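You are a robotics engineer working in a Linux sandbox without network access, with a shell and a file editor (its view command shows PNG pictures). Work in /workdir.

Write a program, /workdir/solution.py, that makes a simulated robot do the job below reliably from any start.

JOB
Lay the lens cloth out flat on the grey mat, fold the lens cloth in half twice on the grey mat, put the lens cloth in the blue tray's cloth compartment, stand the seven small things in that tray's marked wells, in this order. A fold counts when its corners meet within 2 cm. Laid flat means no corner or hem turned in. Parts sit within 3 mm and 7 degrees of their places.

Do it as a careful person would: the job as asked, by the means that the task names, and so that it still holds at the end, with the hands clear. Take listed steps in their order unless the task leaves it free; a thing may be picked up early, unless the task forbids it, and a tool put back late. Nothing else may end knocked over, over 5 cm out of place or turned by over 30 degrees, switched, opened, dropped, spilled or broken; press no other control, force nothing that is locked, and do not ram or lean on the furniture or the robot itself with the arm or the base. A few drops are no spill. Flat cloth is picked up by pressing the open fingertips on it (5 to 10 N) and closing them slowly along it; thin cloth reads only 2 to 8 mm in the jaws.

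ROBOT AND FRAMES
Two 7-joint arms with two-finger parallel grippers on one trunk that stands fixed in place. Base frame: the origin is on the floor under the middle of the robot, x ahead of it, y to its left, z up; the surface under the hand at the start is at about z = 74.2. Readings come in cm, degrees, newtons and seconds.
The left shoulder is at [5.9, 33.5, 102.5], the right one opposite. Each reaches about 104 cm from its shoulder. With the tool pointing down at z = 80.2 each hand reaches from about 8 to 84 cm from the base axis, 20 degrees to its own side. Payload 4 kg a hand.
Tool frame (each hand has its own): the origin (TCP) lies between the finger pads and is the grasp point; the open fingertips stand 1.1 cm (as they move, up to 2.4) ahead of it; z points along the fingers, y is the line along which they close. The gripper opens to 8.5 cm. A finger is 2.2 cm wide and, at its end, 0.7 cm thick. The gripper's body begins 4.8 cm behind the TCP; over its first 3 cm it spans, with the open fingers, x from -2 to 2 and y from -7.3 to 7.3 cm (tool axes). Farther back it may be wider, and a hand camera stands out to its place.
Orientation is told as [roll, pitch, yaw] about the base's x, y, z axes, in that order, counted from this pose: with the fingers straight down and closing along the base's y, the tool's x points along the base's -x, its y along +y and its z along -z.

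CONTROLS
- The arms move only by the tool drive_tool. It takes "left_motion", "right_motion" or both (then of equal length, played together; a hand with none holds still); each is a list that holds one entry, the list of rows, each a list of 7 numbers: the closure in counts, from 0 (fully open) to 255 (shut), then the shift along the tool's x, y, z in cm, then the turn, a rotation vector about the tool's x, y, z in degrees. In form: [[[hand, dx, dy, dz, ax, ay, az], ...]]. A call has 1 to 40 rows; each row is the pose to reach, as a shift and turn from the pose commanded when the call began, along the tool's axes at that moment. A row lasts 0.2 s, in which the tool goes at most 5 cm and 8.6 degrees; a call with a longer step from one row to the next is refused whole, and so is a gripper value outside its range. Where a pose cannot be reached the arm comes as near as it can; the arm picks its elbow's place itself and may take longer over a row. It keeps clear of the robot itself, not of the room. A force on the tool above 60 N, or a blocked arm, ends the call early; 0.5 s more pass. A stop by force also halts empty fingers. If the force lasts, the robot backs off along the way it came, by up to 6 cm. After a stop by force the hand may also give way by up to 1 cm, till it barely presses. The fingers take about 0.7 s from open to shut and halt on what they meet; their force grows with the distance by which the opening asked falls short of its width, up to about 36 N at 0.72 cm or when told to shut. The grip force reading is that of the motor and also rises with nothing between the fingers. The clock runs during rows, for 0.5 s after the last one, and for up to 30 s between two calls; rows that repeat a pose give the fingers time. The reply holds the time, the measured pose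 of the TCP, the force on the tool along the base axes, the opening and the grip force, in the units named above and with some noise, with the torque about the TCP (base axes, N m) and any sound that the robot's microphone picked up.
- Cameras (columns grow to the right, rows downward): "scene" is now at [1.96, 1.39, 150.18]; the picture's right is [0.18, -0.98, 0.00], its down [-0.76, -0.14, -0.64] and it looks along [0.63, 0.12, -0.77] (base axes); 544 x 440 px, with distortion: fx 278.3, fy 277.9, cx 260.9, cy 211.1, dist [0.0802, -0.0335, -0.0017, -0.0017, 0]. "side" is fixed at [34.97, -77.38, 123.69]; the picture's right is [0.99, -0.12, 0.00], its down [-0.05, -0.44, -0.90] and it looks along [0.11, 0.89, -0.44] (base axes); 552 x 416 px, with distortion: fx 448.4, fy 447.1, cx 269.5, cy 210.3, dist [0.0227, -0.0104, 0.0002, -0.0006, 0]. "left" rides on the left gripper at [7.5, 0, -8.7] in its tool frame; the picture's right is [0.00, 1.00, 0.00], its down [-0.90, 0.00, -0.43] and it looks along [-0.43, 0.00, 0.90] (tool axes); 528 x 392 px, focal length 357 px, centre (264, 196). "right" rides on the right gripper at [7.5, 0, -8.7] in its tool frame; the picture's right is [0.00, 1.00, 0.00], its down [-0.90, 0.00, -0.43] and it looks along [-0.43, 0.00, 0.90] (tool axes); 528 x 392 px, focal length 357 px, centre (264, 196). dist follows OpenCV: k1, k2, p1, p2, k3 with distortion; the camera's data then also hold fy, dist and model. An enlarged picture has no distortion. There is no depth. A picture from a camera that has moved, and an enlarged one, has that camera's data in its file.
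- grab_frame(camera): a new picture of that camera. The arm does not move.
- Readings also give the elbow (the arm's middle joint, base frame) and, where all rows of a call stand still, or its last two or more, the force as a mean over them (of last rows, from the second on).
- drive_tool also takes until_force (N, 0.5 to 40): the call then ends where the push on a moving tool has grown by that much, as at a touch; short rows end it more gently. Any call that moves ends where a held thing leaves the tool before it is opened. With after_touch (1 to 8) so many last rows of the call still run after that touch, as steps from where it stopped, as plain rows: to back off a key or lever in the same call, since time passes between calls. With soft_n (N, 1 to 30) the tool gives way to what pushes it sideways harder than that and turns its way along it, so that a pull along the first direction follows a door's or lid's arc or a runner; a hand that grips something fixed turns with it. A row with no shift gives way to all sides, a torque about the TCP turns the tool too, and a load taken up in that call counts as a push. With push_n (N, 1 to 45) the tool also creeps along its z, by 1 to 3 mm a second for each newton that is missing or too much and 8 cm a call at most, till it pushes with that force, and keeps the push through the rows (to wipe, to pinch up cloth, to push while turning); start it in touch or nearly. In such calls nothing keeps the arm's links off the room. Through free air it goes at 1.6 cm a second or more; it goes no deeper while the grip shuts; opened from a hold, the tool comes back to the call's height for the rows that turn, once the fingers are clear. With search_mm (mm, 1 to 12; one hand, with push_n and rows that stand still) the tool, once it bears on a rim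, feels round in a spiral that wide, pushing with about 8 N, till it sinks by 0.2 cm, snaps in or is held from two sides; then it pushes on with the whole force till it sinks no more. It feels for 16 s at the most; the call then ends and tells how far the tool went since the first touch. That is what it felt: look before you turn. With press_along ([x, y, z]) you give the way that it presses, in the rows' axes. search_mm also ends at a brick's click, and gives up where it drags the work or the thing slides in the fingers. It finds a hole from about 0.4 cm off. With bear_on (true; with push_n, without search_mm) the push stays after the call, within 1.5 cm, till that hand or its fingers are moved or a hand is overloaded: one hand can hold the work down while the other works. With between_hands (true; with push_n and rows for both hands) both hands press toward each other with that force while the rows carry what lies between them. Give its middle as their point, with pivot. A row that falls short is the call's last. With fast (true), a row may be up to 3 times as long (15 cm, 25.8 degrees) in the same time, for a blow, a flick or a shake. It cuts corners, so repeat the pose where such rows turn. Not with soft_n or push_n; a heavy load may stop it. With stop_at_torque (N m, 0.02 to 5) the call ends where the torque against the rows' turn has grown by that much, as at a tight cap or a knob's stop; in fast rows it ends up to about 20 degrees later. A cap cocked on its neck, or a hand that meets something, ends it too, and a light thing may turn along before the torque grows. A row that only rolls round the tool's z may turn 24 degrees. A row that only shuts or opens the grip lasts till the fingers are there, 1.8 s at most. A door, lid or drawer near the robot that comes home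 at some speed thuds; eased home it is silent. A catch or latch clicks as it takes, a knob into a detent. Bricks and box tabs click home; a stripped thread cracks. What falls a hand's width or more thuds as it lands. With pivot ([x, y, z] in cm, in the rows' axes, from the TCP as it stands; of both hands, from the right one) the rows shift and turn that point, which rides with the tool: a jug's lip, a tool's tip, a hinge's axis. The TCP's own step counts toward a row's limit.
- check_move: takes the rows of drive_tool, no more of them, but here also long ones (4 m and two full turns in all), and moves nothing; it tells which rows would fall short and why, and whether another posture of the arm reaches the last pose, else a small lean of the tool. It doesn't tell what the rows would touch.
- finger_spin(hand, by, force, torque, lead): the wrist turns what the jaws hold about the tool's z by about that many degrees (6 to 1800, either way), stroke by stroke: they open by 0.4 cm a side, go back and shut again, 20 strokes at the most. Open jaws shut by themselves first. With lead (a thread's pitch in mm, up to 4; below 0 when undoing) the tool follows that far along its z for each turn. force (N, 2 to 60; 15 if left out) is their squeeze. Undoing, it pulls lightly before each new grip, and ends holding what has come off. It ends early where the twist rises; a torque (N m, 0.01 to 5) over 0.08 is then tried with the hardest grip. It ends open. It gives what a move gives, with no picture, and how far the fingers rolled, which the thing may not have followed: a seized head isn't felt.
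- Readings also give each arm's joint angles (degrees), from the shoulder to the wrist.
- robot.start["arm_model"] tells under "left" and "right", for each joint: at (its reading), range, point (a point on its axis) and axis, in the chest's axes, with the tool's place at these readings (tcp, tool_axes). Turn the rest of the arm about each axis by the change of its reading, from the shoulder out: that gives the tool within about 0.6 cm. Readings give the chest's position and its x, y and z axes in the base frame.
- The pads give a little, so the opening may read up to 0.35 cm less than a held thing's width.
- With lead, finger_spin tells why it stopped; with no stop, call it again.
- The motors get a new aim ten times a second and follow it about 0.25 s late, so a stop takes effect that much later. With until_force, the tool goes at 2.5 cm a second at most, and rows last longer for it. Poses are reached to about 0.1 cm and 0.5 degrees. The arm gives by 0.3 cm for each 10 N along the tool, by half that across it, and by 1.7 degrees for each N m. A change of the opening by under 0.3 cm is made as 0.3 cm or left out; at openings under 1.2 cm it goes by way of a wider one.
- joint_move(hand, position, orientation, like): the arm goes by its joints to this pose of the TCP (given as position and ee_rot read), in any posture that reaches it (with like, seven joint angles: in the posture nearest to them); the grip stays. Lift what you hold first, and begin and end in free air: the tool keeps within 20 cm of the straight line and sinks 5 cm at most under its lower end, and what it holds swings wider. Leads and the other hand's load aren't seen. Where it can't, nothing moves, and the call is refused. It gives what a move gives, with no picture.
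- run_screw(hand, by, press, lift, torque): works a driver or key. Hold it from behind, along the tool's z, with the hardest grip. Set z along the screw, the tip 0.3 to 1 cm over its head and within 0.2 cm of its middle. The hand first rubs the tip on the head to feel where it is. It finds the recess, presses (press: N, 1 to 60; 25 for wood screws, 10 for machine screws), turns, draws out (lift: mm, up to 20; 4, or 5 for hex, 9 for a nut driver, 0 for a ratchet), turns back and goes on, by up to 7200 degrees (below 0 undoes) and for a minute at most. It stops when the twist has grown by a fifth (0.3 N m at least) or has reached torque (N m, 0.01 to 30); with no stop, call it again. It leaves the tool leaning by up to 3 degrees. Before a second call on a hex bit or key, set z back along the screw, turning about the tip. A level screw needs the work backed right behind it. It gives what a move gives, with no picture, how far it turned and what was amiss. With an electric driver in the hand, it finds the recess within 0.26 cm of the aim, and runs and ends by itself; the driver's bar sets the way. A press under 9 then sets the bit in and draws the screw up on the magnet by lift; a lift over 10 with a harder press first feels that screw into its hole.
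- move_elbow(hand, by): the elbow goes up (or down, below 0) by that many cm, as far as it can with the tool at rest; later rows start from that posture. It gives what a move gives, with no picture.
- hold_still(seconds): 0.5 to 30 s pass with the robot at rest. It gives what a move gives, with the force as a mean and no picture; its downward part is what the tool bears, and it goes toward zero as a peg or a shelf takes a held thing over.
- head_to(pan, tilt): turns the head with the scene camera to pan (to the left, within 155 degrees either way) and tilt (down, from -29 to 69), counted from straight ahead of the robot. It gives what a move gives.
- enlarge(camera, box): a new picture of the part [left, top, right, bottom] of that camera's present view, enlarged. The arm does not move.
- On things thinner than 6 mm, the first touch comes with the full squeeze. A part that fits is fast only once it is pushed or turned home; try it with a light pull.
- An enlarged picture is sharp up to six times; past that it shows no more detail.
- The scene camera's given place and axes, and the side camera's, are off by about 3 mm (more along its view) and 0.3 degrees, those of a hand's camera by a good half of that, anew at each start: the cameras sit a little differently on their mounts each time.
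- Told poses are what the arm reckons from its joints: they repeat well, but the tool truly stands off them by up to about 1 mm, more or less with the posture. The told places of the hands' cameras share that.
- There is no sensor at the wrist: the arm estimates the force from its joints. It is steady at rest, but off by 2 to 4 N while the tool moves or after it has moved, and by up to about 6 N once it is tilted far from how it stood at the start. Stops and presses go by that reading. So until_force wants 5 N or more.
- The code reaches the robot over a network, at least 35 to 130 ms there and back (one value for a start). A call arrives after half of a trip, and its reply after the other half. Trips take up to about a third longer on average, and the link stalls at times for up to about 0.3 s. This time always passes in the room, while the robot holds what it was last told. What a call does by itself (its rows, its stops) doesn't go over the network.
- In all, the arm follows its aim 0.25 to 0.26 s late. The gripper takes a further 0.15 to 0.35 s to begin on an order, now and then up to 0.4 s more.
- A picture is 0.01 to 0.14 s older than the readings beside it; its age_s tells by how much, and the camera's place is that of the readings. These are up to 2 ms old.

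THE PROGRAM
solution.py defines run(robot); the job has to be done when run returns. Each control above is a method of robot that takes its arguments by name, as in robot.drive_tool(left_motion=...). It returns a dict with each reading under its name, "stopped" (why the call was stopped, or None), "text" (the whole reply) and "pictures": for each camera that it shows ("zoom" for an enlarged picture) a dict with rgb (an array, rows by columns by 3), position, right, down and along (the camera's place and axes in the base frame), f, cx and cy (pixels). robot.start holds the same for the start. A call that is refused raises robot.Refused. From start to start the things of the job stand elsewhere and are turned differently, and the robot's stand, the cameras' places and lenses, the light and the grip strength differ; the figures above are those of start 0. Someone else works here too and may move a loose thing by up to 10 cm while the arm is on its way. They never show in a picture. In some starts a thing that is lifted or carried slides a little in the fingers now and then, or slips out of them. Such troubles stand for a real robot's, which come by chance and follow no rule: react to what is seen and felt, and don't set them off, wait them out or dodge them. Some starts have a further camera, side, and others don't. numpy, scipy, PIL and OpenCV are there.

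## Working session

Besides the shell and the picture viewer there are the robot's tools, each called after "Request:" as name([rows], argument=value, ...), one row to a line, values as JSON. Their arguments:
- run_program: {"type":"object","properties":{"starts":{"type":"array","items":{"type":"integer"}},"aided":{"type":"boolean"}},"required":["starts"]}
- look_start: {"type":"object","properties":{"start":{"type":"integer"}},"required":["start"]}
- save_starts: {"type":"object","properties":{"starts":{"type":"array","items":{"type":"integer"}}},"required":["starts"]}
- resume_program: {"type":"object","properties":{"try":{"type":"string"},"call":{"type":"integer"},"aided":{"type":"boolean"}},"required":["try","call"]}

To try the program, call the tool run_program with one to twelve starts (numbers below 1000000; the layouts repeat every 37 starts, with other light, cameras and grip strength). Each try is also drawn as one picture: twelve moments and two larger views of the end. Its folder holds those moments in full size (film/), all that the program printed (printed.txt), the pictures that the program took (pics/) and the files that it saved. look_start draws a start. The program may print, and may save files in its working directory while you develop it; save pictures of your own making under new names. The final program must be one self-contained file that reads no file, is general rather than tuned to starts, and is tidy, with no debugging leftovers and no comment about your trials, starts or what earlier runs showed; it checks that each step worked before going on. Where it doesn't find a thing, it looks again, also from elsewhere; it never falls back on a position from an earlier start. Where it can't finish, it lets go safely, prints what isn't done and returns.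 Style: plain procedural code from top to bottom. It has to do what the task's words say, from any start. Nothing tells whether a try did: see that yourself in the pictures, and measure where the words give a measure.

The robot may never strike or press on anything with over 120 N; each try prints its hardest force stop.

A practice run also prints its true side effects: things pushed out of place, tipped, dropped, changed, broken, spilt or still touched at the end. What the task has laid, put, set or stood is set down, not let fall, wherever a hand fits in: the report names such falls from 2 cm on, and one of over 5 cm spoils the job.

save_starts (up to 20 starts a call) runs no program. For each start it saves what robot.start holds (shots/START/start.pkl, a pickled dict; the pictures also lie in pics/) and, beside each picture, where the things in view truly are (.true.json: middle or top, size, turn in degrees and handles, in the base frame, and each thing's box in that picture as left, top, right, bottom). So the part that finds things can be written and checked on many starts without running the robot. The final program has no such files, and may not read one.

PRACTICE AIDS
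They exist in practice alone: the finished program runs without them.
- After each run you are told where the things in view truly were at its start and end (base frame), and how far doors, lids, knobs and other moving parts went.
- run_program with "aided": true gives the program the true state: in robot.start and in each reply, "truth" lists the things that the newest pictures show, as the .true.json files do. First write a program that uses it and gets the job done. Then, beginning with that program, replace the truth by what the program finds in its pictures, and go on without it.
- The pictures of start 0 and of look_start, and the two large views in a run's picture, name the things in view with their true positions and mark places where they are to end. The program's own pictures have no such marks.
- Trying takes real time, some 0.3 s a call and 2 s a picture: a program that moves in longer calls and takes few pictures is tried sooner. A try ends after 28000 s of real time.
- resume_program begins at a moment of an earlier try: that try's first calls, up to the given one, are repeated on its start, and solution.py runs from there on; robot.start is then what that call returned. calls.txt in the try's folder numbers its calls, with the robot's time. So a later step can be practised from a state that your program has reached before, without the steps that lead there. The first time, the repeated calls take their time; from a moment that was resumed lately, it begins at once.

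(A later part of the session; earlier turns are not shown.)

```bash
cd /workdir; cat dev/bench.py
```

```text
# ---------------------------------------------------------------- the bench

def on_bench(x, y):
    """Base place of a point given from the mat's middle: x away from the robot, y to its left."""
    return S["mat"] + x * toward(S["yaw"]) + y * toward(S["yaw"] + 90)


def from_bench(p):
    d = np.asarray(p)[..., :2] - S["mat"]
    return np.stack([d @ toward(S["yaw"]), d @ toward(S["yaw"] + 90)], -1)


def rough_mat(pic):
    """Middle and turn of the dark square within a light border, or None."""
    grid = level_grid((50, -15), 80, MAT_TOP, 0.5)
    rgb = sample(pic, pic["rgb"], grid).astype(np.float32)
    white = np.percentile(rgb.min(-1), 95)
    light = (rgb.min(-1) > 0.65 * white).astype(np.float32)
    grey = ((rgb.max(-1) < 0.6 * white) & (rgb.min(-1) > 0.6 * rgb.max(-1))).astype(np.float32)
    offsets = level_grid((0, 0), 31, 0, 0.5)[..., :2]
    best = (0.0, None, None)
    for yaw in range(-45, 45, 3):
        out = np.maximum(abs(offsets @ toward(yaw)), abs(offsets @ toward(yaw + 90))) - MAT_HALF
        inside, border = (out < -0.5).astype(np.float32), ((out > 0.5) & (out < 2.5)).astype(np.float32)
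        score = cv2.filter2D(grey, -1, inside / inside.sum()) * cv2.filter2D(light, -1, border / border.sum())
        if score.max() > best[0]:
            best = (score.max(), grid[np.unravel_index(score.argmax(), score.shape)][:2], yaw)
    return best[1:] if best[0] > 0.4 else None


def mat_edges(pic, middle, yaw, span):
    """Points on the mat's edges in a picture, with each one's side (0 to 3)."""
    light = pic["rgb"].astype(np.float32).min(-1)
    across = np.linspace(-span, span, 61)
    points, sides = [], []
    for side in range(4):
        out = toward(yaw + 90 * side)
        for along in np.arange(-18, 18.1, 0.5):
            line = middle + along * left_of(out) + (MAT_HALF + across[:, None]) * out
            profile = sample(pic, light, np.c_[line, np.full(61, MAT_TOP)][None], np.nan)[0]
            dark, bright = profile[:6].mean(), profile[-6:].mean()
            if bright > 1.8 * dark and np.ptp(profile) < 1.25 * (bright - dark):
                share = np.clip((profile - dark) / (bright - dark), 0, 1).mean()
                points.append(middle + along * left_of(out) + (MAT_HALF + span * (1 - 2 * share)) * out)
                sides.append(side)
    return np.reshape(points, (-1, 2)), np.array(sides)


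def edge_misses(points, sides, middle, yaw):
    turn = np.radians(yaw + 90 * sides)
    return ((points - middle) * np.c_[np.cos(turn), np.sin(turn)]).sum(1) - MAT_HALF


def fit_mat(pic, middle, yaw):
    for span in (2.0, 1.0):
        points, sides = mat_edges(pic, middle, yaw, span)
        if len(points) < 80:
            return None
        fit = optimize.least_squares(lambda v: edge_misses(points, sides, v[:2], v[2]), vec(middle, yaw),
                                     loss="soft_l1", f_scale=0.1).x
        middle, yaw = fit[:2], fit[2]
    return middle, yaw


def within_reach(hand, xy, nearest, farthest):
    d = xy - SHOULDER[hand][:2]
    return SHOULDER[hand][:2] + unit(d) * np.clip(norm(d), nearest, farthest)


def parking(hand):
    return vec(within_reach(hand, on_bench(0, 48 * SIDE[hand]), 36, 56), 108)


def park(*hands):
    """Takes hands up and out of the scene camera's view of the work."""
    routes = {}
    for h in hands or S["hands"]:
        p = parking(h)
        routes[h] = [dict(p=vec(pos(h)[:2], max(pos(h)[2], 96))),
                     dict(p=p, yaw=bearing(h, p) - 180 + 60 * SIDE[h], lean=(0, 0))]
    if move(routes):
        for h in 2 * list(routes):
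            go(h, dict(p=vec(within_reach(h, pos(h)[:2], 30, norm(pos(h) - SHOULDER[h]) - 12), pos(h)[2] + 4)))
            go(h, routes[h][1])


def turn_head(xy):
    d = vec(xy) - photo("scene")["position"][:2]
    note(S["robot"].head_to(pan=heading(d), tilt=min(math.degrees(math.atan2(76, norm(d))), 68)))
    S["scene"] = photo("scene")


def hand_view(hand, target, height, yaw):
    """A picture of the target from the hand's camera, that high above it."""
    p = vec(target[:2] + (7.5 - 0.27 * height) * toward(yaw), target[2] + height - 8.7)
    go(hand, dict(p=p, yaw=wrist_yaw(hand, p, yaw), lean=(0, 0), opening=FULL_OPENING), rest=2)
    return photo(hand)


def find_bench():
    """Finds the mat, clears the view and corrects all cameras on the mat's edges."""
    for aim in (None, (50, 0), (40, -40), (40, 40)):
        if aim:
            turn_head(aim)
        found = rough_mat(photo("scene"))
        if found:
            break
    else:
        return False
    S["mat"], turn = found
    S["yaw"] = heading(S["mat"]) + wrap(turn - heading(S["mat"]), 90)
    S["hands"] = [h for h in HANDS if norm(S["mat"] - SHOULDER[h][:2]) < 88]
    for h in S["hands"]:
        settle_posture(h, parking(h), bearing(h, parking(h)) - 180 + 60 * SIDE[h])
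    turn_head(on_bench(0, 8))
    found = rough_mat(S["scene"])
    found = found and fit_mat(S["scene"], *found)
    if not found:
        return False
    S["mat"], S["yaw"] = found[0], S["yaw"] + wrap(found[1] - S["yaw"], 90)
    views = [("scene", zoom("scene", S["scene"], level_grid(S["mat"], 23, MAT_TOP, 23)))]
    for h in S["hands"]:
        corner = min((on_bench(x, 15 * SIDE[h]) for x in (-15, 15)),
                     key=lambda c: abs(norm(c - SHOULDER[h][:2]) - 46))
        go(h, dict(p=vec(corner, 102)))
        for height, turn in zip((36, 30, 36, 30) if h == "left" else (36, 20, 20, 20, 20), (-90, 0, 90, 130, -130)):
            views.append((h, hand_view(h, vec(corner, MAT_TOP), height, bearing(h, corner) - 180 + turn)))
        park(h)
    calibrate(views)
    S["scene"] = photo("scene")
    return True


def calibrate(views):
    for camera, pic in views[::-1]:
        tones = sample(pic, pic["rgb"].astype(np.float32), level_grid(S["mat"], 17, MAT_TOP, 0.5), (np.nan,) * 3)
        S["white"][camera] = np.nanmedian(tones, axis=(0, 1)) * WHITE_OVER_MAT
    spread = np.tile([0.2, 0.2, 0.3, 0.2, 0.2, 0.2], 3)
    for span in (2.0, 0.8):
        seen = []
        for camera, pic in views:
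            fixed = remounted(pic, S["mount"][camera])
            points, sides = mat_edges(fixed, S["mat"], S["yaw"], span)
            if len(points):
                seen.append((CAMERAS.index(camera), pic, project(fixed, np.c_[points, [MAT_TOP] * len(points)]), sides))

        def misses(v):
            mounts = v[3:].reshape(3, 6)
            return vec(*[edge_misses(on_level(remounted(pic, mounts[k]), uv, MAT_TOP), sides, v[:2], v[2])
                         for k, pic, uv, sides in seen], 0.08 * v[3:] / spread)

        fit = optimize.least_squares(misses, vec(S["mat"], S["yaw"], *S["mount"].values()), loss="cauchy",
                                     f_scale=0.08 * span).x
        S.update(mat=fit[:2], yaw=fit[2], mount=dict(zip(CAMERAS, fit[3:].reshape(3, 6))))
```

```bash
cd /workdir; cat dev/cloth.py
```

```text
# ---------------------------------------------------------------- the cloth: seeing it

def see_cloth():
    """The cloth from above: a mask, its points, its outline and its share of the open size; None if unseen."""
    park()
    for aim in ((0, 8), (0, 40), (0, -30), (0, 8)):
        S["scene"] = photo("scene")
        grid = level_grid(on_bench(5, 0), 65, MAT_TOP, 0.5)
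        mask = largest(sample(S["scene"], pinkness(S["scene"]), grid) > 0.5)
        if mask.sum() > 200:
            break
        turn_head(on_bench(*aim))
    else:
        return None
    low, high = grid[mask].min(0), grid[mask].max(0)
    grid = level_grid((low + high) / 2, max(high - low) / 2 + 4, MAT_TOP + 0.2, CELL)
    pic = zoom("scene", S["scene"], [vec(x, y, MAT_TOP) for x in (low[0] - 3, high[0] + 3)
                                     for y in (low[1] - 3, high[1] + 3)])
    mask = ndimage.binary_fill_holes(largest(sample(pic, pinkness(pic), grid) > 0.5))
    edge = max(cv2.findContours(mask.astype(np.uint8), cv2.RETR_EXTERNAL, cv2.CHAIN_APPROX_NONE)[0], key=len)[:, 0]
    points = grid[mask][:, :2]
    return dict(pic=pic, mask=mask, grid=grid, points=points, outline=grid[edge[:, 1], edge[:, 0], :2],
                middle=points.mean(0), share=len(points) * CELL ** 2 / CLOTH_SIDE ** 2)


def cloth_tips(cloth):
    """Tips of the outline: their place, the direction into the cloth and their angle."""
    outline, points, tips = cloth["outline"], cloth["points"], []
    near = [points[np.linalg.norm(points - p, axis=1) < 4.5] for p in outline]
    angles = np.array([len(n) for n in near]) * CELL ** 2 / (math.pi * 4.5 ** 2) * 360
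    for k in np.argsort(angles):
        if angles[k] < 140 and all(norm(outline[k] - t["p"]) > 6 for t in tips):
            tips.append(dict(p=outline[k], inward=unit(near[k].mean(0) - outline[k]), angle=angles[k]))
    return tips


def frame_round(cloth):
    """The corners of the least rectangle round the cloth, keyed by their signs along the bench's x and y."""
    corners = cv2.boxPoints(cv2.minAreaRect(cloth["outline"].astype(np.float32))).astype(float)
    local = from_bench(corners)
    local -= local.mean(0)
    first = np.argmax(local.sum(1))
    order = np.argsort([(heading(q) - heading(local[first]) + 1) % 360 for q in local])
    return dict(zip(((1, 1), (-1, 1), (-1, -1), (1, -1)), corners[order]))


def corner_gaps(cloth):
    return {k: np.linalg.norm(cloth["outline"] - c, axis=1).min() for k, c in frame_round(cloth).items()}


def frame_size(cloth):
    c = frame_round(cloth)
    return vec(norm(c[1, 1] - c[-1, 1]), norm(c[1, 1] - c[1, -1]))


def is_flat(cloth):
    return cloth["share"] > 0.945 and min(frame_size(cloth)) > 29.1 and max(corner_gaps(cloth).values()) < 1.3


# ---------------------------------------------------------------- the cloth: handling it

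def press_height(opening, lean):
    """The TCP's height when the fingertips rest on the cloth."""
    a = math.radians(norm(lean))
    return MAT_TOP + 0.13 + tip_ahead(opening) * math.cos(a) + 1.0 * math.sin(a)


def plan_pinch(hand, xy, closing, partner=None, turn=0.0):
    """A pose to pinch at xy, closing as near to the given heading as reach and the things about allow."""
    p, plans = vec(xy, 76.5), []
    for off in (0, 15, -15, 30, -30, 45, -45, 60, -60, 75, -75, 90):
        for flip in (0, 180):
            yaw = wrist_yaw(hand, p, closing + off - 90 + flip)
            leans = [a * toward(yaw) for a in sorted(range(-40, 41, 2), key=abs)]
            lean = next((a for a in leans if not overreach(hand, p + 2 * UP, a)), None)
            if lean is None or abs(swing(hand, p, yaw)) > WRIST_SWING:
                continue
            cost = abs(off) + 1.5 * norm(lean) + max(abs(swing(hand, p, yaw + turn)) - 135, 0)
            cost += 200 * max(1 - gripper_gap(p, tool_axes(yaw, lean), PINCH_OPENING, obstacles()), 0)
            cost += 100 * max(-21.3 - from_bench(xy)[0], 0)
            if partner is not None and toward(yaw) @ unit(partner - xy) < -0.3:
                cost += 30 + 10 * max(27 - norm(partner - xy), 0)
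            plans.append(dict(xy=xy, yaw=yaw, lean=lean, cost=cost))
    return min(plans, key=lambda plan: plan["cost"], default=dict(cost=1e4))


def hover(plans, opening):
    """Brings the hands from above to just over their planned places."""
    move({h: [dict(p=vec(pos(h)[:2], max(pos(h)[2], 92))),
              dict(p=vec(plan["xy"], 92), yaw=plan["yaw"], lean=plan["lean"], opening=opening)]
          for h, plan in plans.items()})
    move({h: [dict(p=vec(plan["xy"], 78.5), lean=plan["lean"])] for h, plan in plans.items()}, rest=1)


def pinch(plans, opening=PINCH_OPENING):
    """Presses the open fingertips on the cloth, shuts them and lifts a little; tells which hands hold it."""
    hover(plans, opening)
    move({h: [dict(p=vec(plan["xy"], press_height(opening, plan["lean"]) + 0.1), step=1)] for h, plan in plans.items()})
    play({h: [(pos(h), axes(h), g) for g in (opening,) * 4 + (0,)] for h in plans}, push_n=8)
    move({h: [dict(p=pos(h) + 3 * UP, step=1.5)] for h in plans}, rest=2)
    return holding(plans)


def holding(hands):
    return [h for h in hands if width(h) > 0.06]


def let_go(hands):
    """Lowers the hands to the mat, opens them and lifts them clear."""
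    move({h: [dict(p=vec(pos(h)[:2], 77.5), step=2)] for h in hands})
    move({h: [dict(opening=4)] for h in hands}, rest=3)
    move({h: [dict(p=pos(h) + 10 * UP, step=3)] for h in hands})


def easy_yaw(hand, p, yaw):
    """The nearest yaw that the wrist can keep at p."""
    turned = swing(hand, p, yaw)
    return yaw - turned + np.clip(turned, -WRIST_SWING, WRIST_SWING)


def lay(ends, way, path):
    """Lays the hanging cloth down along way; path holds (distance short of each hand's end, height) pairs."""
    def stop(h, back, z):
        p = vec(ends[h] - back * way, z)
        return dict(p=p, step=2.5, lean=(0, 0), yaw=easy_yaw(h, p, attitude(h)[0]))

    move({h: [stop(h, *path[0])] for h in ends}, rest=3)
    move({h: [stop(h, *point) for point in path[1:]] for h in ends})
    let_go(ends)


def lay_with_one(hand):
    """Lifts the cloth right off the bench with one hand and draws it out slantwise over the mat."""
    here = from_bench(pos(hand))
    stops = [vec(on_bench(here[0] + 2, here[1] - 4 * np.sign(here[1])), 88), vec(on_bench(0.7 * here[0], 0), 106)]
    go(hand, *[dict(p=p, step=3, lean=(0, 0), yaw=easy_yaw(hand, p, attitude(hand)[0])) for p in stops])
    way = toward(S["yaw"] + 50)
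    lay({hand: S["mat"] + 17 * way}, way, ((42, 118), (40, 110), (31, 99), (19, 88), (8, 80), (0, 77.5)))
    return -way


def lay_with_two(plans, turn, way, end):
    """Lifts the cloth by two pinches, swings them square to the bench, stretches it and lays it down."""
    middle, line = (pos("left") + pos("right"))[:2] / 2, (pos("left") - pos("right"))[:2]
    span, across = norm(line) - 1, toward(S["yaw"] + 90)
    routes = {h: [] for h in HANDS}
    for t in np.linspace(0, 1, 6):
        for h in HANDS:
            xy = middle + t * (S["mat"] - middle) + SIDE[h] * span / 2 * toward(heading(line) + t * turn)
            p = vec(xy, 97 + 11 * min(2 * t, 1))
            routes[h].append(dict(p=p, step=3, lean=(0, 0), yaw=easy_yaw(h, p, plans[h]["yaw"] + t * turn)))
    move(routes, rest=2)
    if len(holding(HANDS)) == 2:
        move({h: [dict(p=vec(S["mat"] + SIDE[h] * min(span + 12, 35) / 2 * across, 108), step=0.5)] for h in HANDS},
             until_force=5)
        span = norm(pos("left") - pos("right")) - 0.6
    ends = {h: on_bench(way * end, SIDE[h] * min(span, 32) / 2) for h in HANDS}
    lay(ends, way * toward(S["yaw"]), ((38, 105), (36, 100), (27, 92), (16, 84), (7, 79), (0, 77.5)))
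    return -way * toward(S["yaw"])


def plan_press(hand, xy, partner, shift):
    """A pose to press shut fingertips on the cloth at xy and to draw them along by shift."""
    places = [vec(xy, 76.7), vec(xy + shift, 76.7)]

    def cost(yaw):
        gap = min(gripper_gap(p, tool_axes(yaw, lean_to_reach(hand, p)), 0, obstacles()) for p in places)
        turned = max(abs(swing(hand, p, yaw)) for p in places)
        return abs(wrap(yaw - heading(partner - xy))) + 200 * max(1 - gap, 0) + 9 * max(turned - 150, 0)

    yaw = min((wrist_yaw(hand, places[0], heading(partner - xy) + off) for off in range(-90, 91, 30)), key=cost)
    lean = max((lean_to_reach(hand, p + 2 * UP) for p in places), key=norm)
    return dict(xy=xy - 2.4 * np.radians(lean), yaw=yaw, lean=lean, shift=shift, cost=cost(yaw) + 2 * norm(lean))


def drag(spots, shifts):
    """Presses both hands' shut fingertips on the cloth and draws it along the mat."""
    options = [{h: plan_press(h, spots[k], spots[1 - k], shifts[k]) for k, h in enumerate(pair)}
               for pair in (HANDS, HANDS[::-1])]
    plans = min(options, key=lambda plans: sum(p["cost"] for p in plans.values()) + 30 * max(21 - arms_apart(plans), 0))
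    hover(plans, 0)
    for h in HANDS:
        go(h, dict(p=pos(h) - 4 * UP, step=0.5), until_force=5)
    move({h: [dict(p=pos(h) - 0.1 * UP), dict(p=pos(h) + vec(plan["shift"], -0.1), step=1)] for h, plan in plans.items()})
    move({h: [dict(p=pos(h) + 10 * UP)] for h in HANDS})


def drag_side(cloth, side, least):
    """Draws one side (a sign along the bench's x or y) outward to its place on the mat, and by least at any rate."""
    frame = frame_round(cloth)
    keys = [k for k in frame if np.dot(k, side) > 0]
    spots = [spot_inside(cloth, frame[k], 1.2) for k in keys]
    out = np.mean([from_bench(frame[k]) @ side for k in keys])
    reach = min(max(CLOTH_SIDE / 2, out + least), MAT_HALF + 2)
    goals = [on_bench(*(reach * vec(side) + (CLOTH_SIDE / 2 + 0.2) * (vec(k) - side))) for k in keys]
    shifts = [goal - frame[k] for k, goal in zip(keys, goals)]
    line = unit(spots[0] - spots[1])
    sideways = (shifts[0] + shifts[1]) / 2 @ line
    drag(spots, [s - (sideways - np.clip(sideways, -0.3 * least, 0.3 * least)) * line for s in shifts])


def spot_inside(cloth, corner, margin):
    """The point nearest to corner that lies that far inside the outline."""
    inner = cloth["grid"][ndimage.distance_transform_edt(cloth["mask"]) * CELL > margin][:, :2]
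    return inner[np.argmin(np.linalg.norm(inner - corner, axis=1))]


# ---------------------------------------------------------------- the cloth: laying it out flat

def plan_two(cloth, trailing, attempt):
    """The best two tips to take, one of them on the side that trailed: the ends of a hem if one shows."""
    tips, options = cloth_tips(cloth), []
    last = (cloth["outline"] @ trailing).max()
    for a in tips:
        for b in tips:
            line = a["p"] - b["p"]
            length, turn = norm(line), wrap(S["yaw"] + 90 - heading(line))
            behind = sorted(last - t["p"] @ trailing for t in (a, b))
            if length < 21 or abs(turn) > 68 or behind[0] > 5:
                continue
            body = left_of(unit(line)) * np.sign((cloth["middle"] - a["p"]) @ left_of(line))
            bulge = -((cloth["outline"] - a["p"]) @ body).min()
            hem = bulge < 3.5 and length < 33
            plans = {}
            for h, tip, other in (("left", a, b), ("right", b, a)):
                layered = cloth["share"] < 0.62 and tip["angle"] > 65 and length > 25 and hem
                xy = tip["p"] + ((5.2 if layered else 3.1) + (0, 0.6, -0.4)[attempt % 3]) * tip["inward"]
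                closing = heading(body) + (0 if hem else 45) + (0, 0, 90)[attempt % 3]
                plans[h] = plan_pinch(h, xy, closing, other["p"], turn)
            cost = sum(plan["cost"] for plan in plans.values()) / 8
            if cost > 30 or arms_apart(plans) < 16 or norm(plans["left"]["xy"] - plans["right"]["xy"]) < 16:
                continue
            cost += (a["angle"] + b["angle"]) / 20 + behind[1] / 2 + (abs(length - 30) - 20 if hem else 30 - length)
            way = -1 if hem and toward(heading(body) + turn) @ toward(S["yaw"]) > 0 else 1
            options.append(dict(plans=plans, turn=turn, way=way, end=18 if hem else 12, cost=cost))
    return min(options, key=lambda option: option["cost"], default=None)


def plan_one(cloth, pull, attempt):
    """A hand and a pinch near the end of the cloth that lies farthest along pull."""
    options = []
    for tip in cloth_tips(cloth):
        for inset in (3.2, 4.5, 6.5):
            xy = tip["p"] + (inset + attempt % 3 * 0.6) * tip["inward"]
            for h in S["hands"]:
                plan = plan_pinch(h, xy, heading(tip["inward"]) + (45, -45, 90)[attempt % 3])
                cost = plan["cost"] / 8 + inset - (tip["p"] - cloth["middle"]) @ pull + tip["angle"] / 20
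                options.append((cost + norm(xy - SHOULDER[h][:2]) / 10, h, plan))
    return min(options, key=lambda option: option[0])[1:]


def smooth_out(cloth, trailing):
    """Draws a nearly open cloth to one side after the other, which rolls out what is tucked under."""
    side = vec(np.sign(trailing @ toward(S["yaw"])) or 1, 0)
    for _ in range(6):
        local = np.array([from_bench(c) for c in frame_round(cloth).values()])
        short = CLOTH_SIDE - 0.3 - frame_size(cloth)
        if is_flat(cloth):
            if abs(local).max() < MAT_HALF - 1.5:
                return cloth
            off = local.mean(0)
            side = -np.sign(off) * (abs(off) == abs(off).max())
        elif short[1] > max(short[0], 0.6) + 0.3:
            side = vec(0, -side[1] or -np.sign(local[:, 1].mean()))
        elif side[1]:
            side = vec(-np.sign(local[:, 0].mean()), 0)
        before = cloth["share"]
        drag_side(cloth, side, 2 * max(abs(side) @ short, 0) + 2.5)
        cloth = see_cloth()
        if cloth is None or cloth["share"] < min(before + 0.02, 0.9):
            break
        side = -side if side[0] else side
    return cloth


def lay_flat():
    """Works the cloth open until it lies flat and square on the mat; gives its last view, or None."""
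    trailing, misses = -toward(S["yaw"]), 0
    cloth = see_cloth()
    for _ in range(20):
        if cloth and cloth["share"] > 0.72 and max(frame_size(cloth)) < 32 and not misses:
            cloth = smooth_out(cloth, trailing)
        if cloth is None or is_flat(cloth):
            return cloth
        on_mat = abs(from_bench(cloth["middle"])[1]) < 15
        two = on_mat and (plan_two(cloth, trailing, misses) or cloth["share"] > 0.6 and plan_two(cloth, -trailing, misses))
        plans = two["plans"] if two else dict([plan_one(cloth, trailing if on_mat else unit(S["mat"] - cloth["middle"]), misses)])
        if len(pinch(plans)) < len(plans):
            misses += 1
            let_go(plans)
        else:
            misses = 0
            trailing = lay_with_two(plans, two["turn"], two["way"], two["end"]) if two else lay_with_one(*plans)
        cloth = see_cloth()
    return None
```

```bash
cd /workdir; cat dev/fold.py dev/dbg.py dev/dcloth.py dev/tobs.py dev/s3.py dev/vs.py dev/lib.py dev/replay.py
```

```text
# ---------------------------------------------------------------- the cloth: folding it

def side_middle(frame, side):
    return np.mean([c for k, c in frame.items() if np.dot(k, side) > 0], axis=0)


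def fold_once(cloth):
    """Lifts the cloth by the middles of its side hems and lays it down doubled, with the fold nearest."""
    frame = frame_round(cloth)
    across = unit(side_middle(frame, (0, 1)) - side_middle(frame, (0, -1)))
    spots = {h: side_middle(frame, (0, SIDE[h])) - 2 * SIDE[h] * across for h in HANDS}
    plans = {h: plan_pinch(h, spots[h], heading(across) + 90, spots[OTHER[h]]) for h in HANDS}
    if len(pinch(plans)) < 2:
        let_go(HANDS)
        return False
    move({h: [dict(p=vec(spots[h], 91), step=2)] for h in HANDS})
    spine = np.clip(36 - norm(S["mat"]), -16, -7)
    ends = {h: on_bench(spine + 2.5, SIDE[h] * norm(spots[h] - spots[OTHER[h]]) / 2) for h in HANDS}
    lay(ends, -toward(S["yaw"]), ((19.5, 91), (17, 87.7), (11, 82.7), (6, 78.7), (0, 77.3)))
    return True


def fold_again(cloth):
    """Lifts the doubled cloth by the middles of its fold and its open edge and lays it down in four."""
    frame = frame_round(cloth)
    spine, edge = side_middle(frame, (-1, 0)), side_middle(frame, (1, 0))
    out = unit(edge - spine)
    far = "right" if S["mat"][1] < 0 else "left"
    near = OTHER[far]
    spots, leans = {near: spine + 1.3 * out, far: edge - 1.4 * out}, {near: 12 * out, far: -12 * out}
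    plans = {h: dict(xy=spots[h], lean=leans[h], yaw=wrist_yaw(h, spots[h], heading(leans[h]))) for h in HANDS}
    move({h: [dict(p=vec(spots[h] - leans[h] / 2, 96), yaw=plans[h]["yaw"], lean=leans[h], opening=6)] for h in HANDS})
    move({h: [dict(p=vec(spots[h], 78.5)), dict(p=vec(spots[h], press_height(6, leans[h]) + 0.1), step=1)] for h in HANDS})
    play({h: [(pos(h), axes(h), g) for g in (6, 6, 6, 6, 0)] for h in HANDS}, push_n=8)
    for shift, up, lean, up2, lean2 in ((0.5, 4, 0, 0.5, -25), (1, 10, -3, 5, -30), (0, 14, 12, 14, -12)):
        move({near: [dict(p=vec(spots[near] + shift * out, 76.85 + up), lean=lean * out, step=1.5)],
              far: [dict(p=vec(spots[far], 76.85 + up2), lean=lean2 * out, step=1.5)]}, rest=2)
    hung()
    way = -left_of(out)
    move({h: [dict(p=vec(spots[h] + s * way, 76.85 + z), step=1.5) for s, z in ((-10, 14), (-7, 11), (-1, 6), (3, 2), (8, 0.8))]
          for h in HANDS})
    move({h: [dict(opening=6)] for h in HANDS}, rest=4)
    move({h: [dict(p=pos(h) + vec(-leans[h] / 3, 10))] for h in HANDS})


import pickle, time, builtins
LOG=open("log.txt","w")
def print(*a):
    builtins.print(*[np.round(x,2) if isinstance(x,(np.ndarray,float)) else x for x in a], file=LOG, flush=True)
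def dump(name, obj):
    pickle.dump(obj, open(name + ".pkl", "wb"))
def truth(name):
    return [t for t in S.get("truth",{}).values() if t["name"] == name]
def st(tag, h="left"):
    n=S["now"]; y,l=attitude(h)
    print(tag, h[0], n["t"], n[h+"_position"], round(y), l.round(), "F", n[h+"_ft_force"], "w", n[h+"_grip_width"], n[h+"_grasp_force"], (n["stopped"] or "")[:90])
class Spy:
    def __init__(s, r): s.r=r; s.start=r.start; s.Refused=r.Refused; s.n=0; S["t0"]=time.time()
    def __getattr__(s, name):
        def call(**k):
            s.n+=1
            r=getattr(s.r,name)(**k)
            ts=r.get("truth") or []
            if ts and name in ("grab_frame","enlarge"):
                old={k:t for k,t in S.get("truth",{}).items() if t["name"] not in {u["name"] for u in ts}}
                S["truth"]={**old,**{(t["name"],i):t for i,t in enumerate(ts)}}
            extra=[x[:200] for x in r["text"].split("\n") if x and not x.startswith(("t:","left","right","chest","head","stopped"))]
            extra=[x for x in extra if not x.startswith("stops so far")]
            if name not in ("grab_frame","enlarge") and (extra or r.get("stopped")) and "as much as was asked" not in (r.get("stopped") or ""): print("    #%d"%s.n, name, (r.get("stopped") or "")[:110], *extra)
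            return r
        return call
_begin=begin
def begin(robot): _begin(Spy(robot))
def mark(*a): print("#%d t=%.0f rt=%.0f"%(S["robot"].n,S["now"]["t"],time.time()-S["t0"]),*a)
def corners():
    return np.array(truth("lens cloth")[0]["own_corners"])[:,:2]
def wait(s):
    return note(S["robot"].hold_still(seconds=s))
class Late(Exception): pass
CAP=1100
def late():
    if time.time()-S["t0"]>CAP: raise Late()
def wrapf(name, after):
    f=globals()[name]
    def g(*a,**k):
        r=f(*a,**k); after(r,*a,**k); return r
    globals()[name]=g
def _seen(c):
    if c is None: mark("no cloth"); return
    t=truth("lens cloth"); S["k"]=S.get("k",0)+1; S["last"]=c
    mark("see",S["k"],"share",c["share"],"size",frame_size(c),"gaps",vec(list(corner_gaps(c).values())),*((t[0]["lies_open"],np.round(from_bench(corners()),1).tolist()) if t else ()))
    g=level_grid(on_bench(0,3),33,MAT_TOP,0.2); S["im"]=sample(c["pic"],c["pic"]["rgb"],g)
    if t:
        for q in corners(): cv2.circle(S["im"],px(q),3,(0,255,0),1)
    cv2.putText(S["im"],"%d #%d %.2f"%(S["k"],S["robot"].n,c["share"]),(3,14),0,0.5,(255,255,0),1); save()
    dump("c%02d"%S["k"],({k:v for k,v in c["pic"].items() if k!="tone"},S["white"]["scene"],S["mat"],S["yaw"],t)); late()
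def px(q): return tuple(int(v) for v in ((on_bench(0,3)+33-q)/0.2)[::-1])
def save(): cv2.imwrite("v%02d.png"%S["k"],S["im"][...,::-1])
wrapf("see_cloth",_seen)
def _pinched(r,plans,*a,**k):
    for h,p in plans.items():
        d=toward(p["yaw"]+90)*2.7; cv2.line(S["im"],px(p["xy"]-d),px(p["xy"]+d),(0,255,255) if h=="left" else (255,255,0),2 if h in r else 1)
        print("   pinch",h,from_bench(p["xy"]),round(p["yaw"]),p["lean"],"cost",round(p.get("cost",0)),"w",width(h),"err",norm(pos(h)[:2]-p["xy"]))
    save()
wrapf("pinch",_pinched)
wrapf("lay_with_two",lambda r,p,*a:print("   two:",*a))
wrapf("drag",lambda r,c,s:print("   drag",from_bench(np.array(c)).round(1).tolist(),np.round(s,1).tolist()))
_lay=lay
def lay(hands,*a):
    print("   lay",[width(h) for h in hands],norm(pos("left")-pos("right"))); _lay(hands,*a)

def spread():
    c=np.array(truth("lens cloth")[0]["own_corners"]); return vec([norm(c[i]-c[j]) for i,j in ((0,1),(1,2),(2,3),(3,0),(0,2),(1,3))])
def hung():
    p=zoom("scene",S["scene"],[vec(pos(h)[:2]+d,z) for h in HANDS for z in (73,93) for d in (vec(0,8),vec(0,-8))])
    cv2.imwrite("h%02d.png"%S["k"],p["rgb"][...,::-1]); print("   hung",[width(h) for h in HANDS],truth("lens cloth")[0]["own_corners"])
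def obstacles():
    b=[]
    for t in S["truth"].values():
        if "foot_top_z" in t and t["size"][0]<5:
            r=t["size"][0]/2
            for z in np.arange(74+r,t["foot_top_z"][1]-r+0.6,1.0): b.append([*t["centre"][:2],z,r])
    b+=[[*on_bench(x,-22.4),76.6,0.8] for x in np.arange(-16.5,14,1.0)]
    return np.array(b)
def run(robot):
    begin(robot)
    if not find_bench(): return
    try:
        c=lay_flat(); mark("FLAT",c is not None)
        if not c: return
        fold_once(c); c=see_cloth(); mark("FOLD1",spread())
        fold_again(c); c=see_cloth(); mark("FOLD2",spread())
    except Late: mark("late")
import sys,glob,numpy as np,cv2
run=sys.argv[1]; w=int(sys.argv[2]) if len(sys.argv)>2 else 170; sl=sys.argv[3] if len(sys.argv)>3 else ':9'; pat=sys.argv[4] if len(sys.argv)>4 else 'v*.png'
rows=[]
for d in sorted(sum([glob.glob(f'/workdir/runs/{r}*' if '_' not in r else f'/workdir/runs/{r}') for r in run.split(',')],[])):
    fs=eval('sorted(glob.glob(d+"/"+pat))['+sl+']')
    ims=[cv2.resize(cv2.imread(f),(w,w),interpolation=cv2.INTER_AREA) for f in fs]
    if ims: cv2.putText(ims[0],d.split('start')[1],(3,w-5),0,0.6,(255,255,0),2); rows.append(ims)
n=max(map(len,rows))
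if len(rows)==1 and n>5:
    r=rows[0]; n=1600//w; rows=[r[i:i+n] for i in range(0,len(r),n)]
cv2.imwrite('/tmp/a.png',np.vstack([np.hstack(r+[np.zeros((w,w,3),np.uint8)]*(n-len(r))) for r in rows]))
import os
for _f in ("base","cam","bench","things","cloth","fold","main"):
    _p=f"/workdir/dev/{_f}.py"
    if os.path.exists(_p): exec(compile(open(_p).read(),_p,"exec"))
import sys,pickle,time,glob; sys.path.insert(0,'/workdir/dev')
import lib
from lib import *
def load(f):
    o=pickle.load(open(f,'rb'))
    if len(o)==3:
        c,mat,yaw=o; S.update(mat=mat,yaw=yaw,hands=list(HANDS)); return c
    pic,white,mat,yaw,t=o; S.update(mat=mat,yaw=yaw,hands=list(HANDS)); pic['tone']=(pic['rgb']/white).astype(np.float32)
    lib.park=lambda:None; lib.photo=lambda c:pic; lib.zoom=lambda *a:pic
    c=see_cloth(); c['truth']=t; return c
lib.obstacles=lambda:np.array([[*on_bench(x,-22.4),76.6,0.8] for x in np.arange(-16.5,14,1.0)])
```

```bash
cd /workdir; for f in ecommon e11 e12 e13 e14 e15 e16 e17 e18 e19; do echo "## $f"; cat dev/$f.py; done; ls runs | tr '\n' ' '
```

```text
## ecommon
def look(c):
    move({"left":[dict(p=pos("left")+8*UP),dict(p=vec(40,35,100),lean=(0,0))],"right":[dict(p=pos("right")+8*UP),dict(p=vec(40,-42,100),lean=(0,0))]})
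    pic=photo("scene")
    u,v=project(pic,vec(c,74))
    snap("scene",[u-75,v-60,u+75,v+60])
def touch(h):
    go(h, dict(p=pos(h)-3*UP), step=0.5, until_force=5); st("touch",h)
def pinch1(h):
    touch(h)
    play({h:[(pos(h),axes(h),0)]}, push_n=8); st("pinch",h)
def named():
    cs=corners(); c=cs.mean(0)
    return {(int(np.sign(p[0]-c[0])),int(np.sign(p[1]-c[1]))):p for p in cs}
def tip(h): snap(h,[164,180,364,330])
def press_height(opening, lean=0.0):
    a=math.radians(lean); return 74.33+tip_ahead(opening)*math.cos(a)+1.0*math.sin(a)
def pinch(spots,op):
    move({h:[dict(p=vec(xy-0.5*vec(lean),86), yaw=yaw, lean=lean, opening=op), dict(p=vec(xy,78.3)), dict(p=vec(xy,press_height(op,norm(lean))+0.1),step=1)] for h,(xy,yaw,lean) in spots.items()})
    play({h:[(pos(h),axes(h),g) for g in (op,op,op,op,0)] for h in spots}, push_n=8)
    for h in spots: st("pinch",h)
def away(m):
    move({h:[dict(p=pos(h)+8*UP+vec(-0.4*attitude(h)[1],0))] for h in HANDS})
    move({"left":[dict(p=vec(40,40,100),lean=(0,0),yaw=-180)],"right":[dict(p=vec(40,-60,100),lean=(0,0),yaw=-220)]})
    pic=photo("scene"); u,v=project(pic,vec(m,74)); snap("scene",[u-75,v-60,u+75,v+60])
## e11
def run(robot):
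    begin(robot)
    S["opening"]={h:width(h) for h in HANDS}
    snap("scene"); m=vec(51.5,-5.5)
    trials=[("a",4.0,2.2),("c",4.0,0.4),("d",4.0,0.4),("a",5.0,2.6),("c",5.0,0.3),("d",5.0,0.3),("b",4.5,0.6),("a",4.0,1.4),("c",3.0,0.2),("c",4.0,-0.4),("a",4.5,3.0),("d",4.0,-0.4)]
    for k,op,ins in trials:
      for way in (1,-1):
        N=named(); spots={}; cs=corners()
        for h in HANDS:
            c=N[(way,SD[h])]
            if k=="a": d=unit(vec(-way,-SD[h])); off,cl,out=ins*d,left_of(d),vec(0,0)
            if k=="b": d=unit(vec(-way,-SD[h])); off,cl,out=(op/2+ins)*d,d,-d
            if k=="d": off,cl,out=vec(-way*(op/2+ins),-SD[h]*1.0),vec(1,0),vec(way,0)
            if k=="c": off,cl,out=vec(-way*1.0,-SD[h]*(op/2+ins)),vec(0,1),vec(0,SD[h])
            spots[h]=(c+off,grip_yaw(h,c,cl),out,int(np.argmin(np.linalg.norm(cs-c,axis=1))))
        move({h:[dict(p=vec(s[0],81), yaw=s[1], lean=(0,0), opening=op), dict(p=vec(s[0],76.75+tip_ahead(op)-2.4-0.1),step=1.5)] for h,s in spots.items()})
        t0=S["now"]["t"]
        play({h:[(pos(h),axes(h),0)] for h in HANDS}, push_n=8); first=dict(S["now"]); 
        move({h:[dict(p=pos(h)+2.5*UP-vec(way*0.5,0,0),step=1.2)] for h in HANDS}); 
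        held={h:width(h) for h in HANDS}; at={h:pos(h) for h in HANDS}; S["cl"]=truth(robot.grab_frame(camera="scene"),"lens cloth")[0]; up=np.array(S["cl"]["own_corners"])
        move({h:[dict(p=vec(s[0],76.6),step=1.5)] for h,s in spots.items()})
        play({h:[(vec(s[0]+s[2]*g/2*0.3,76.6+tip_ahead(g)-2.4),axes(h),g) for g in list(np.linspace(0,op+0.8,5)[1:])+[op+0.8]*2] for h,s in spots.items()})
        move({h:[dict(p=vec(s[0],81))] for h,s in spots.items()})
        S["cl"]=truth(robot.grab_frame(camera="scene"),"lens cloth")[0]; after=np.array(S["cl"]["own_corners"])
        for h,s in spots.items():
            print(k,op,ins,h[0],"corner",s[3],"dt",round(first["t"]-t0,1),"w",first[h+"_grip_width"],first[h+"_grasp_force"],"held",held[h],"tip",(up[s[3]]-at[h]).round(1),"after",(after[s[3]]-vec(cs[s[3]],74.3)).round(1),S["cl"]["lies_open"])
    look(m)
## e12
def pinch(spots,op,z=0):
    move({h:[dict(p=vec(xy,86), yaw=yaw, lean=(0,0), opening=op), dict(p=vec(xy,78)), dict(p=vec(xy,76.65+z+tip_ahead(op)-2.4),step=1)] for h,(xy,yaw) in spots.items()})
    play({h:[(pos(h),axes(h),0)] for h in spots}, push_n=8)
    for h in spots: st("pinch",h)
BOX=[150,150,410,345]
def run(robot):
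    begin(robot)
    S["opening"]={h:width(h) for h in HANDS}
    snap("scene"); m=vec(51.5,-5.5)
    N=named(); op=5.5
    spots={h:((N[(1,SD[h])]+N[(-1,SD[h])])/2+vec(0,-SD[h]*2.0),-180+90*SD[h]) for h in HANDS}
    pinch(spots,op)
    def P(h,s,z): return vec(spots[h][0]+vec(s,0),76.7+z)
    move({h:[dict(p=P(h,s,z),step=1.5) for s,z in ((0,2),(0,14))] for h in HANDS},rest=2); st("apex"); st("apex","right"); snap("side",BOX)
    move({h:[dict(p=P(h,s,z),step=1.5) for s,z in ((5,14),(2,11),(-3,6))] for h in HANDS}); snap("side",BOX)
    move({h:[dict(p=P(h,s,z),step=1.5) for s,z in ((-7,2),(-10,0.6))] for h in HANDS})
    move({h:[dict(opening=7)] for h in HANDS},rest=4)
    look(m); snap("side",BOX)
    cs=corners(); h="right"
    spots={h:(cs.mean(0)+vec(-7.4,0),-180)}
    pinch(spots,op,0.1)
    go(h,*[dict(p=P(h,s,z),step=1.5) for s,z in ((0,2),(0,14))],rest=2); st("apex",h); snap("side",BOX)
    def P(h,s,z): return vec(spots[h][0]+vec(0,s),76.7+z)
    go(h,*[dict(p=P(h,s,z),step=1.5) for s,z in ((5,14),(2,11),(-3,6))]); snap("side",BOX)
    go(h,*[dict(p=P(h,s,z),step=1.5) for s,z in ((-7,2),(-10,0.8))])
    go(h,dict(opening=7),rest=4)
    look(m); snap("side",BOX)
## e13
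def pinch(spots,op,z=0):
    move({h:[dict(p=vec(xy,86), yaw=yaw, lean=(0,0), opening=op), dict(p=vec(xy,78)), dict(p=vec(xy,76.65+z+tip_ahead(op)-2.4),step=1)] for h,(xy,yaw) in spots.items()})
    play({h:[(pos(h),axes(h),0)] for h in spots}, push_n=8)
    for h in spots: st("pinch",h)
BOX=[150,120,430,330]
def run(robot):
    begin(robot)
    S["opening"]={h:width(h) for h in HANDS}
    snap("scene"); m=vec(51.5,-5.5); op=5.5
    cs=corners(); h="right"
    spots={h:(cs.mean(0)+vec(-14.8+1.3,0),-180)}
    pinch(spots,op,0.1); snap("side",[140,200,340,350])
    def P(x,s,z): return vec(spots[h][0]+vec(x,s),76.7+z)
    go(h,dict(p=P(0,0,5),lean=(-10,0),step=1.5),rest=2); st("up",h); snap("side",BOX)
    go(h,dict(p=P(4,0,13),lean=(-30,0),step=1.5),rest=2); st("up",h); snap("side",BOX)
    go(h,dict(p=P(8,0,21),lean=(-45,0),step=1.5),rest=2); st("apex",h); snap("side",BOX); 
    pic=photo("scene"); u,v=project(pic,vec(m,82)); snap("scene",[u-75,v-60,u+75,v+60])
    go(h,*[dict(p=P(8,s,z),step=1.5) for s,z in ((9,21),(5,16),(-3,8))]); snap("side",BOX)
    go(h,*[dict(p=P(8,s,z),step=1.5) for s,z in ((-9,2),(-12,0.5))])
    go(h,dict(opening=7),rest=4)
    look(m); snap("side",BOX)
## e14
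def corner_drop(lean):
    a=math.radians(norm(lean)); return vec(unit(lean)*(2.4*math.sin(a)-1.1*math.cos(a)*(a>0.02)), 2.4-2.4*math.cos(a)-1.1*math.sin(a))
BOX=[150,150,410,345]
def run(robot):
    begin(robot)
    S["opening"]={h:width(h) for h in HANDS}
    snap("scene"); m=vec(51.5,-5.5); op=6
    cs=corners(); c=cs.mean(0)
    A=c+vec(-14.8+1.2,0); B=c+vec(-1.3,0)
    lean={"left":vec(12,0),"right":vec(-12,0)}; yaw={"left":-360,"right":-180}; at={"left":A,"right":B}
    def P(h,x,s,z): return vec(at[h]+vec(x,s),76.85+z)
    move({h:[dict(p=vec(at[h]+vec(-SD[h]*6,0),90),yaw=yaw[h],lean=lean[h],opening=op),dict(p=P(h,0,0,1.5)),dict(p=P(h,0,0,tip_ahead(op)-2.4),step=1)] for h in HANDS}); st("at"); st("at","right")
    play({h:[(pos(h),axes(h),0)] for h in HANDS}, push_n=8); st("pinch"); st("pinch","right"); snap("side",[140,200,340,350])
    move({"left":[dict(p=P("left",0.5,0,4),lean=(0,0),step=1.5)],"right":[dict(p=P("right",0,0,0.5),lean=(-25,0))]},rest=2); st("up"); st("up","right"); snap("side",BOX)
    move({"left":[dict(p=P("left",1,0,10),lean=(-3,0),step=1.5)],"right":[dict(p=P("right",0,0,5),lean=(-30,0))]},rest=2); snap("side",BOX)
    move({"left":[dict(p=P("left",0,0,14),lean=(12,0),step=1.5)],"right":[dict(p=P("right",0,0,14),lean=(-12,0),step=1.5)]},rest=2); st("apex"); st("apex","right"); snap("side",BOX)
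    pic=photo("scene"); u,v=project(pic,vec(m,82)); snap("scene",[u-75,v-60,u+75,v+60])
    move({h:[dict(p=P(h,0,s,z),step=1.5) for s,z in ((6,14),(3,11),(-3,6))] for h in HANDS}); snap("side",BOX)
    move({h:[dict(p=P(h,0,s,z),step=1.5) for s,z in ((-7,2),(-11,0.8))] for h in HANDS})
    move({h:[dict(opening=7)] for h in HANDS},rest=4)
    move({h:[dict(p=pos(h)+vec(-SD[h]*4,0,8))] for h in HANDS})
    move({"left":[dict(p=vec(35,35,100),lean=(0,0),yaw=-270)],"right":[dict(p=vec(45,-42,100),lean=(0,0))]})
    pic=photo("scene"); u,v=project(pic,vec(m,74)); snap("scene",[u-75,v-60,u+75,v+60]); snap("side",BOX)
## e15
BOX=[150,170,450,395]
def run(robot):
    begin(robot)
    S["opening"]={h:width(h) for h in HANDS}
    snap("scene"); m=vec(51.5,-5.5); op=6; h="right"
    A=vec(48.7,-17.3+op/2-0.8); T=vec(44.8,-37.5)
    go(h,dict(p=vec(A,88),yaw=-180,lean=(0,0),opening=op),dict(p=vec(A,78.5)),dict(p=vec(A,76.95+tip_ahead(op)-2.4),step=1)); st("at",h); snap(h,[114,105,414,330])
    play({h:[(pos(h),axes(h),0)]}, push_n=8); st("pinch",h); snap(h,[114,105,414,330])
    go(h,dict(p=vec(A,79),step=1.5),dict(p=vec(A+vec(0,5),88),step=1.5),dict(p=vec(A+vec(0,5),95),step=1.5),rest=2); st("up",h); snap("side",[150,120,430,330])
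    pic=photo("scene"); u,v=project(pic,vec(m+vec(0,-15),82)); snap("scene",[u-75,v-60,u+75,v+60])
    go(h,dict(p=vec(T+vec(0,7.5),93),step=2),rest=5)
    go(h,*[dict(p=vec(T+vec(0,s),z),step=1.5) for s,z in ((7.5,88.5),(4,84),(-1,79),(-3,77.6))]); snap("scene",[u-35,v-40,u+115,v+80])
    go(h,dict(opening=op),rest=4); snap(h,[114,105,414,330])
    go(h,dict(p=pos(h)+10*UP),dict(p=vec(35,-65,100)))
    snap("scene",[u-35,v-40,u+115,v+80]); snap("side",BOX)
## e16
BOX=[170,150,430,345]
def run(robot):
    begin(robot)
    S["opening"]={h:width(h) for h in HANDS}
    snap("scene"); m=vec(51.5,-5.5)
    N=named(); op=6
    spots={h:((N[(1,SD[h])]+N[(-1,SD[h])])/2+vec(0,-SD[h]*2.0),-180+90*SD[h],(0,0)) for h in HANDS}
    pinch(spots,op); x0=spots["left"][0][0]
    def P(h,s,z): return vec(spots[h][0]+vec(s+40-x0,0),76.7+z)
    move({h:[dict(p=pos(h)+2*UP,step=1.5),dict(p=pos(h)+13.5*UP,step=1.5),dict(p=P(h,-1,14),step=2)] for h in HANDS},rest=3)
    move({h:[dict(p=P(h,s,z),step=1.5) for s,z in ((2,11),(7,6),(11,2),(16.5,0.6))] for h in HANDS})
    move({h:[dict(opening=5)] for h in HANDS},rest=4)
    away(m)
    cs=corners(); c=cs.mean(0)
    A,B="right","left"
    at={A:c+vec(14.8-1.3,0),B:c+vec(1.3,0)}
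    pinch({A:(at[A],-180,(-10,0)),B:(at[B],-360,(14,0))},op)
    def P(h,x,s,z): return vec(at[h]+vec(x,s),76.9+z)
    move({A:[dict(p=P(A,-0.3,0,4),lean=(2,0),step=1.5),dict(p=P(A,-1,0,12),lean=(14,0),step=1.5)],B:[dict(p=P(B,0,0,0.5),lean=(26,0)),dict(p=P(B,0.7,0,6),lean=(40,0))]},rest=2); st("up",A); st("up",B); snap("side",BOX)
    go(B,dict(opening=4),rest=3); snap("side",BOX)
    go(B,dict(p=pos(B)+3*axes(B)[:,2]+vec(0.6,0,0.3),step=1.5),rest=1); snap("side",BOX)
    go(B,dict(opening=0)); st("regrip",B); snap("side",BOX)
    move({A:[dict(p=P(A,0,0,14),lean=(-10,0),step=1.5)],B:[dict(p=P(B,0.9,0,12.5),lean=(14,0),step=1.5)]},rest=2); st("apex",A); st("apex",B); snap("side",BOX)
    dz={A:0,B:-1.5}; dx={A:0,B:0.9}
    move({h:[dict(p=P(h,dx[h],s,max(z+dz[h],0.4)),step=1.5) for s,z in ((7,14),(4,11),(-2,6),(-6,2),(-11,0.6))] for h in HANDS}); snap("side",BOX)
    move({h:[dict(opening=5)] for h in HANDS},rest=4)
    away(m); snap("side",BOX)
## e17
BOX=[170,150,430,345]
def run(robot):
    begin(robot)
    S["opening"]={h:width(h) for h in HANDS}
    snap("scene"); m=vec(51.5,-5.5); op=6.5
    cs=corners(); c=cs.mean(0)
    A,B="right","left"
    at={A:c+vec(14.8-1.3,0),B:c+vec(1.3,0)}
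    pinch({A:(at[A],-180,(0,0))},op)
    pic=photo("scene"); u,v=project(pic,vec(c+vec(8,0),76)); SB=[u-55,v-45,u+55,v+40]; snap("scene",SB)
    def P(h,x,s,z): return vec(at[h]+vec(x,s),76.9+z)
    go(A,dict(p=P(A,-0.3,0,4),lean=(10,0),step=1.5),dict(p=P(A,-1,0,13),lean=(24,0),step=1.5),rest=2); st("up",A); snap("scene",SB); snap("side",BOX)
    go(B,dict(p=vec(at[B]+vec(-6,0),92),lean=(40,0),yaw=-360,opening=7)); snap(B,[64,0,464,300])
    go(B,dict(p=P(B,1.3,0,6),step=1.5),rest=1); snap("side",BOX)
    go(B,dict(opening=0)); st("regrip",B)
    move({A:[dict(p=P(A,0,0,14),lean=(-3,0),step=1.5)],B:[dict(p=P(B,0.4,0,13.5),lean=(16,0),step=1.5)]},rest=2); st("apex",A); st("apex",B); snap("side",BOX)
    dz={A:0,B:-0.5}; dx={A:0,B:0.4}
    move({h:[dict(p=P(h,dx[h],s,max(z+dz[h],0.4)),step=1.5) for s,z in ((7,14),(4,11),(-2,6),(-6,2),(-11,0.6))] for h in HANDS})
    move({h:[dict(opening=5)] for h in HANDS},rest=4)
    away(m); snap("side",BOX)
## e18
BOX=[170,130,450,340]
def run(robot):
    begin(robot)
    S["opening"]={h:width(h) for h in HANDS}
    snap("scene"); m=vec(51.5,-5.5); op=6
    cs=corners(); c=cs.mean(0); v=unit(cs[[1,2]].mean(0)-cs[[0,3]].mean(0)); u=-left_of(v); turn=heading(u)
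    A,B="right","left"
    at={A:c+u*(14.9-0.6),B:c+u*1.3}
    pinch({A:(at[A],-180+turn,-10*u),B:(at[B],-360+turn,14*u)},op); snap("side",[220,210,420,360])
    def P(h,x,s,z): return vec(at[h]+u*x+v*s,76.9+z)
    move({A:[dict(p=P(A,-0.3,0,4),lean=2*u,step=1.5),dict(p=P(A,-1,0,12),lean=14*u,step=1.5),dict(p=P(A,-1,0,22),lean=14*u,step=1.5)],B:[dict(p=P(B,0,0,0.5),lean=26*u),dict(p=P(B,0.5,0,6.5),lean=38*u),dict(p=P(B,0.5,0,16.5))]},rest=2); st("up",A); st("up",B); snap("side",BOX)
    go(B,dict(opening=5),rest=5); snap("side",BOX); snap(B,[114,105,414,330])
    go(B,dict(p=pos(B)+1.5*axes(B)[:,2],step=1.5),rest=1)
    go(B,dict(opening=0)); st("regrip",B); snap("side",BOX)
    move({A:[dict(p=P(A,0,0,15),lean=-10*u,step=1.5)],B:[dict(p=P(B,0,0,13.8),lean=14*u,step=1.5)]},rest=2); st("apex",A); st("apex",B); snap("side",BOX)
    dz={A:0,B:-1.0}
    move({h:[dict(p=P(h,0,s,max(z+dz[h],0.4)),step=1.5) for s,z in ((7,14),(4,11),(-2,6),(-6,2),(-11,0.6))] for h in HANDS})
    move({h:[dict(opening=5)] for h in HANDS},rest=4)
    away(m); snap("side",BOX)
## e19
def run(robot):
    begin(robot)
    S["opening"]={h:width(h) for h in HANDS}
    snap("scene"); m=vec(51.5,-5.5); op=6
    cs=corners(); c=cs.mean(0); h="right"
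    # touch heights on 0 and 2 layers
    go(h,dict(p=vec(c+vec(-4,0),88),yaw=-180,lean=(0,0),opening=op),dict(p=vec(c+vec(-4,0),77)))
    touch(h)
    for f in (8,20,40):
        play({h:[(pos(h),axes(h),op)]*6},push_n=f); st("push %d"%f,h)
    go(h,dict(p=pos(h)+4*UP),dict(p=vec(c+vec(1.3,0),80)),dict(p=vec(c+vec(1.3,0),77)))
    touch(h)
    for f in (8,20,40):
        play({h:[(pos(h),axes(h),op)]*6},push_n=f); st("push %d"%f,h)
    play({h:[(pos(h),axes(h),0)]},push_n=40); st("pinch",h); snap("side",[140,200,340,350])
    go(h,dict(p=pos(h)+4*UP,step=1),rest=2); st("up",h); snap("side",[140,200,340,350])
    pic=photo("scene"); u,v=project(pic,vec(c,76)); snap("scene",[u-50,v-40,u+50,v+40])
003_start0 004_start0 005_start1 005_start3 006_start1 006_start11 006_start16 006_start27 006_start3 006_start4 007_start27 008_start27 009_start27 010_start27 011_start27 012_start27 013_start27 014_start27 015_start27 016_start27 017_start27 018_start27 019_start27 020_start27 021_start27 022_start27 023_start27 024_start27 025_start0 025_start13 025_start16 025_start20 025_start22 025_start28 025_start5 025_start6 026_start0 026_start13 026_start16 026_start20 026_start22 026_start26 026_start28 026_start3 026_start6 026_start7 027_start0 027_start13 027_start16 027_start20 027_start22 027_start26 027_start28 027_start3 027_start6 027_start7 
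```

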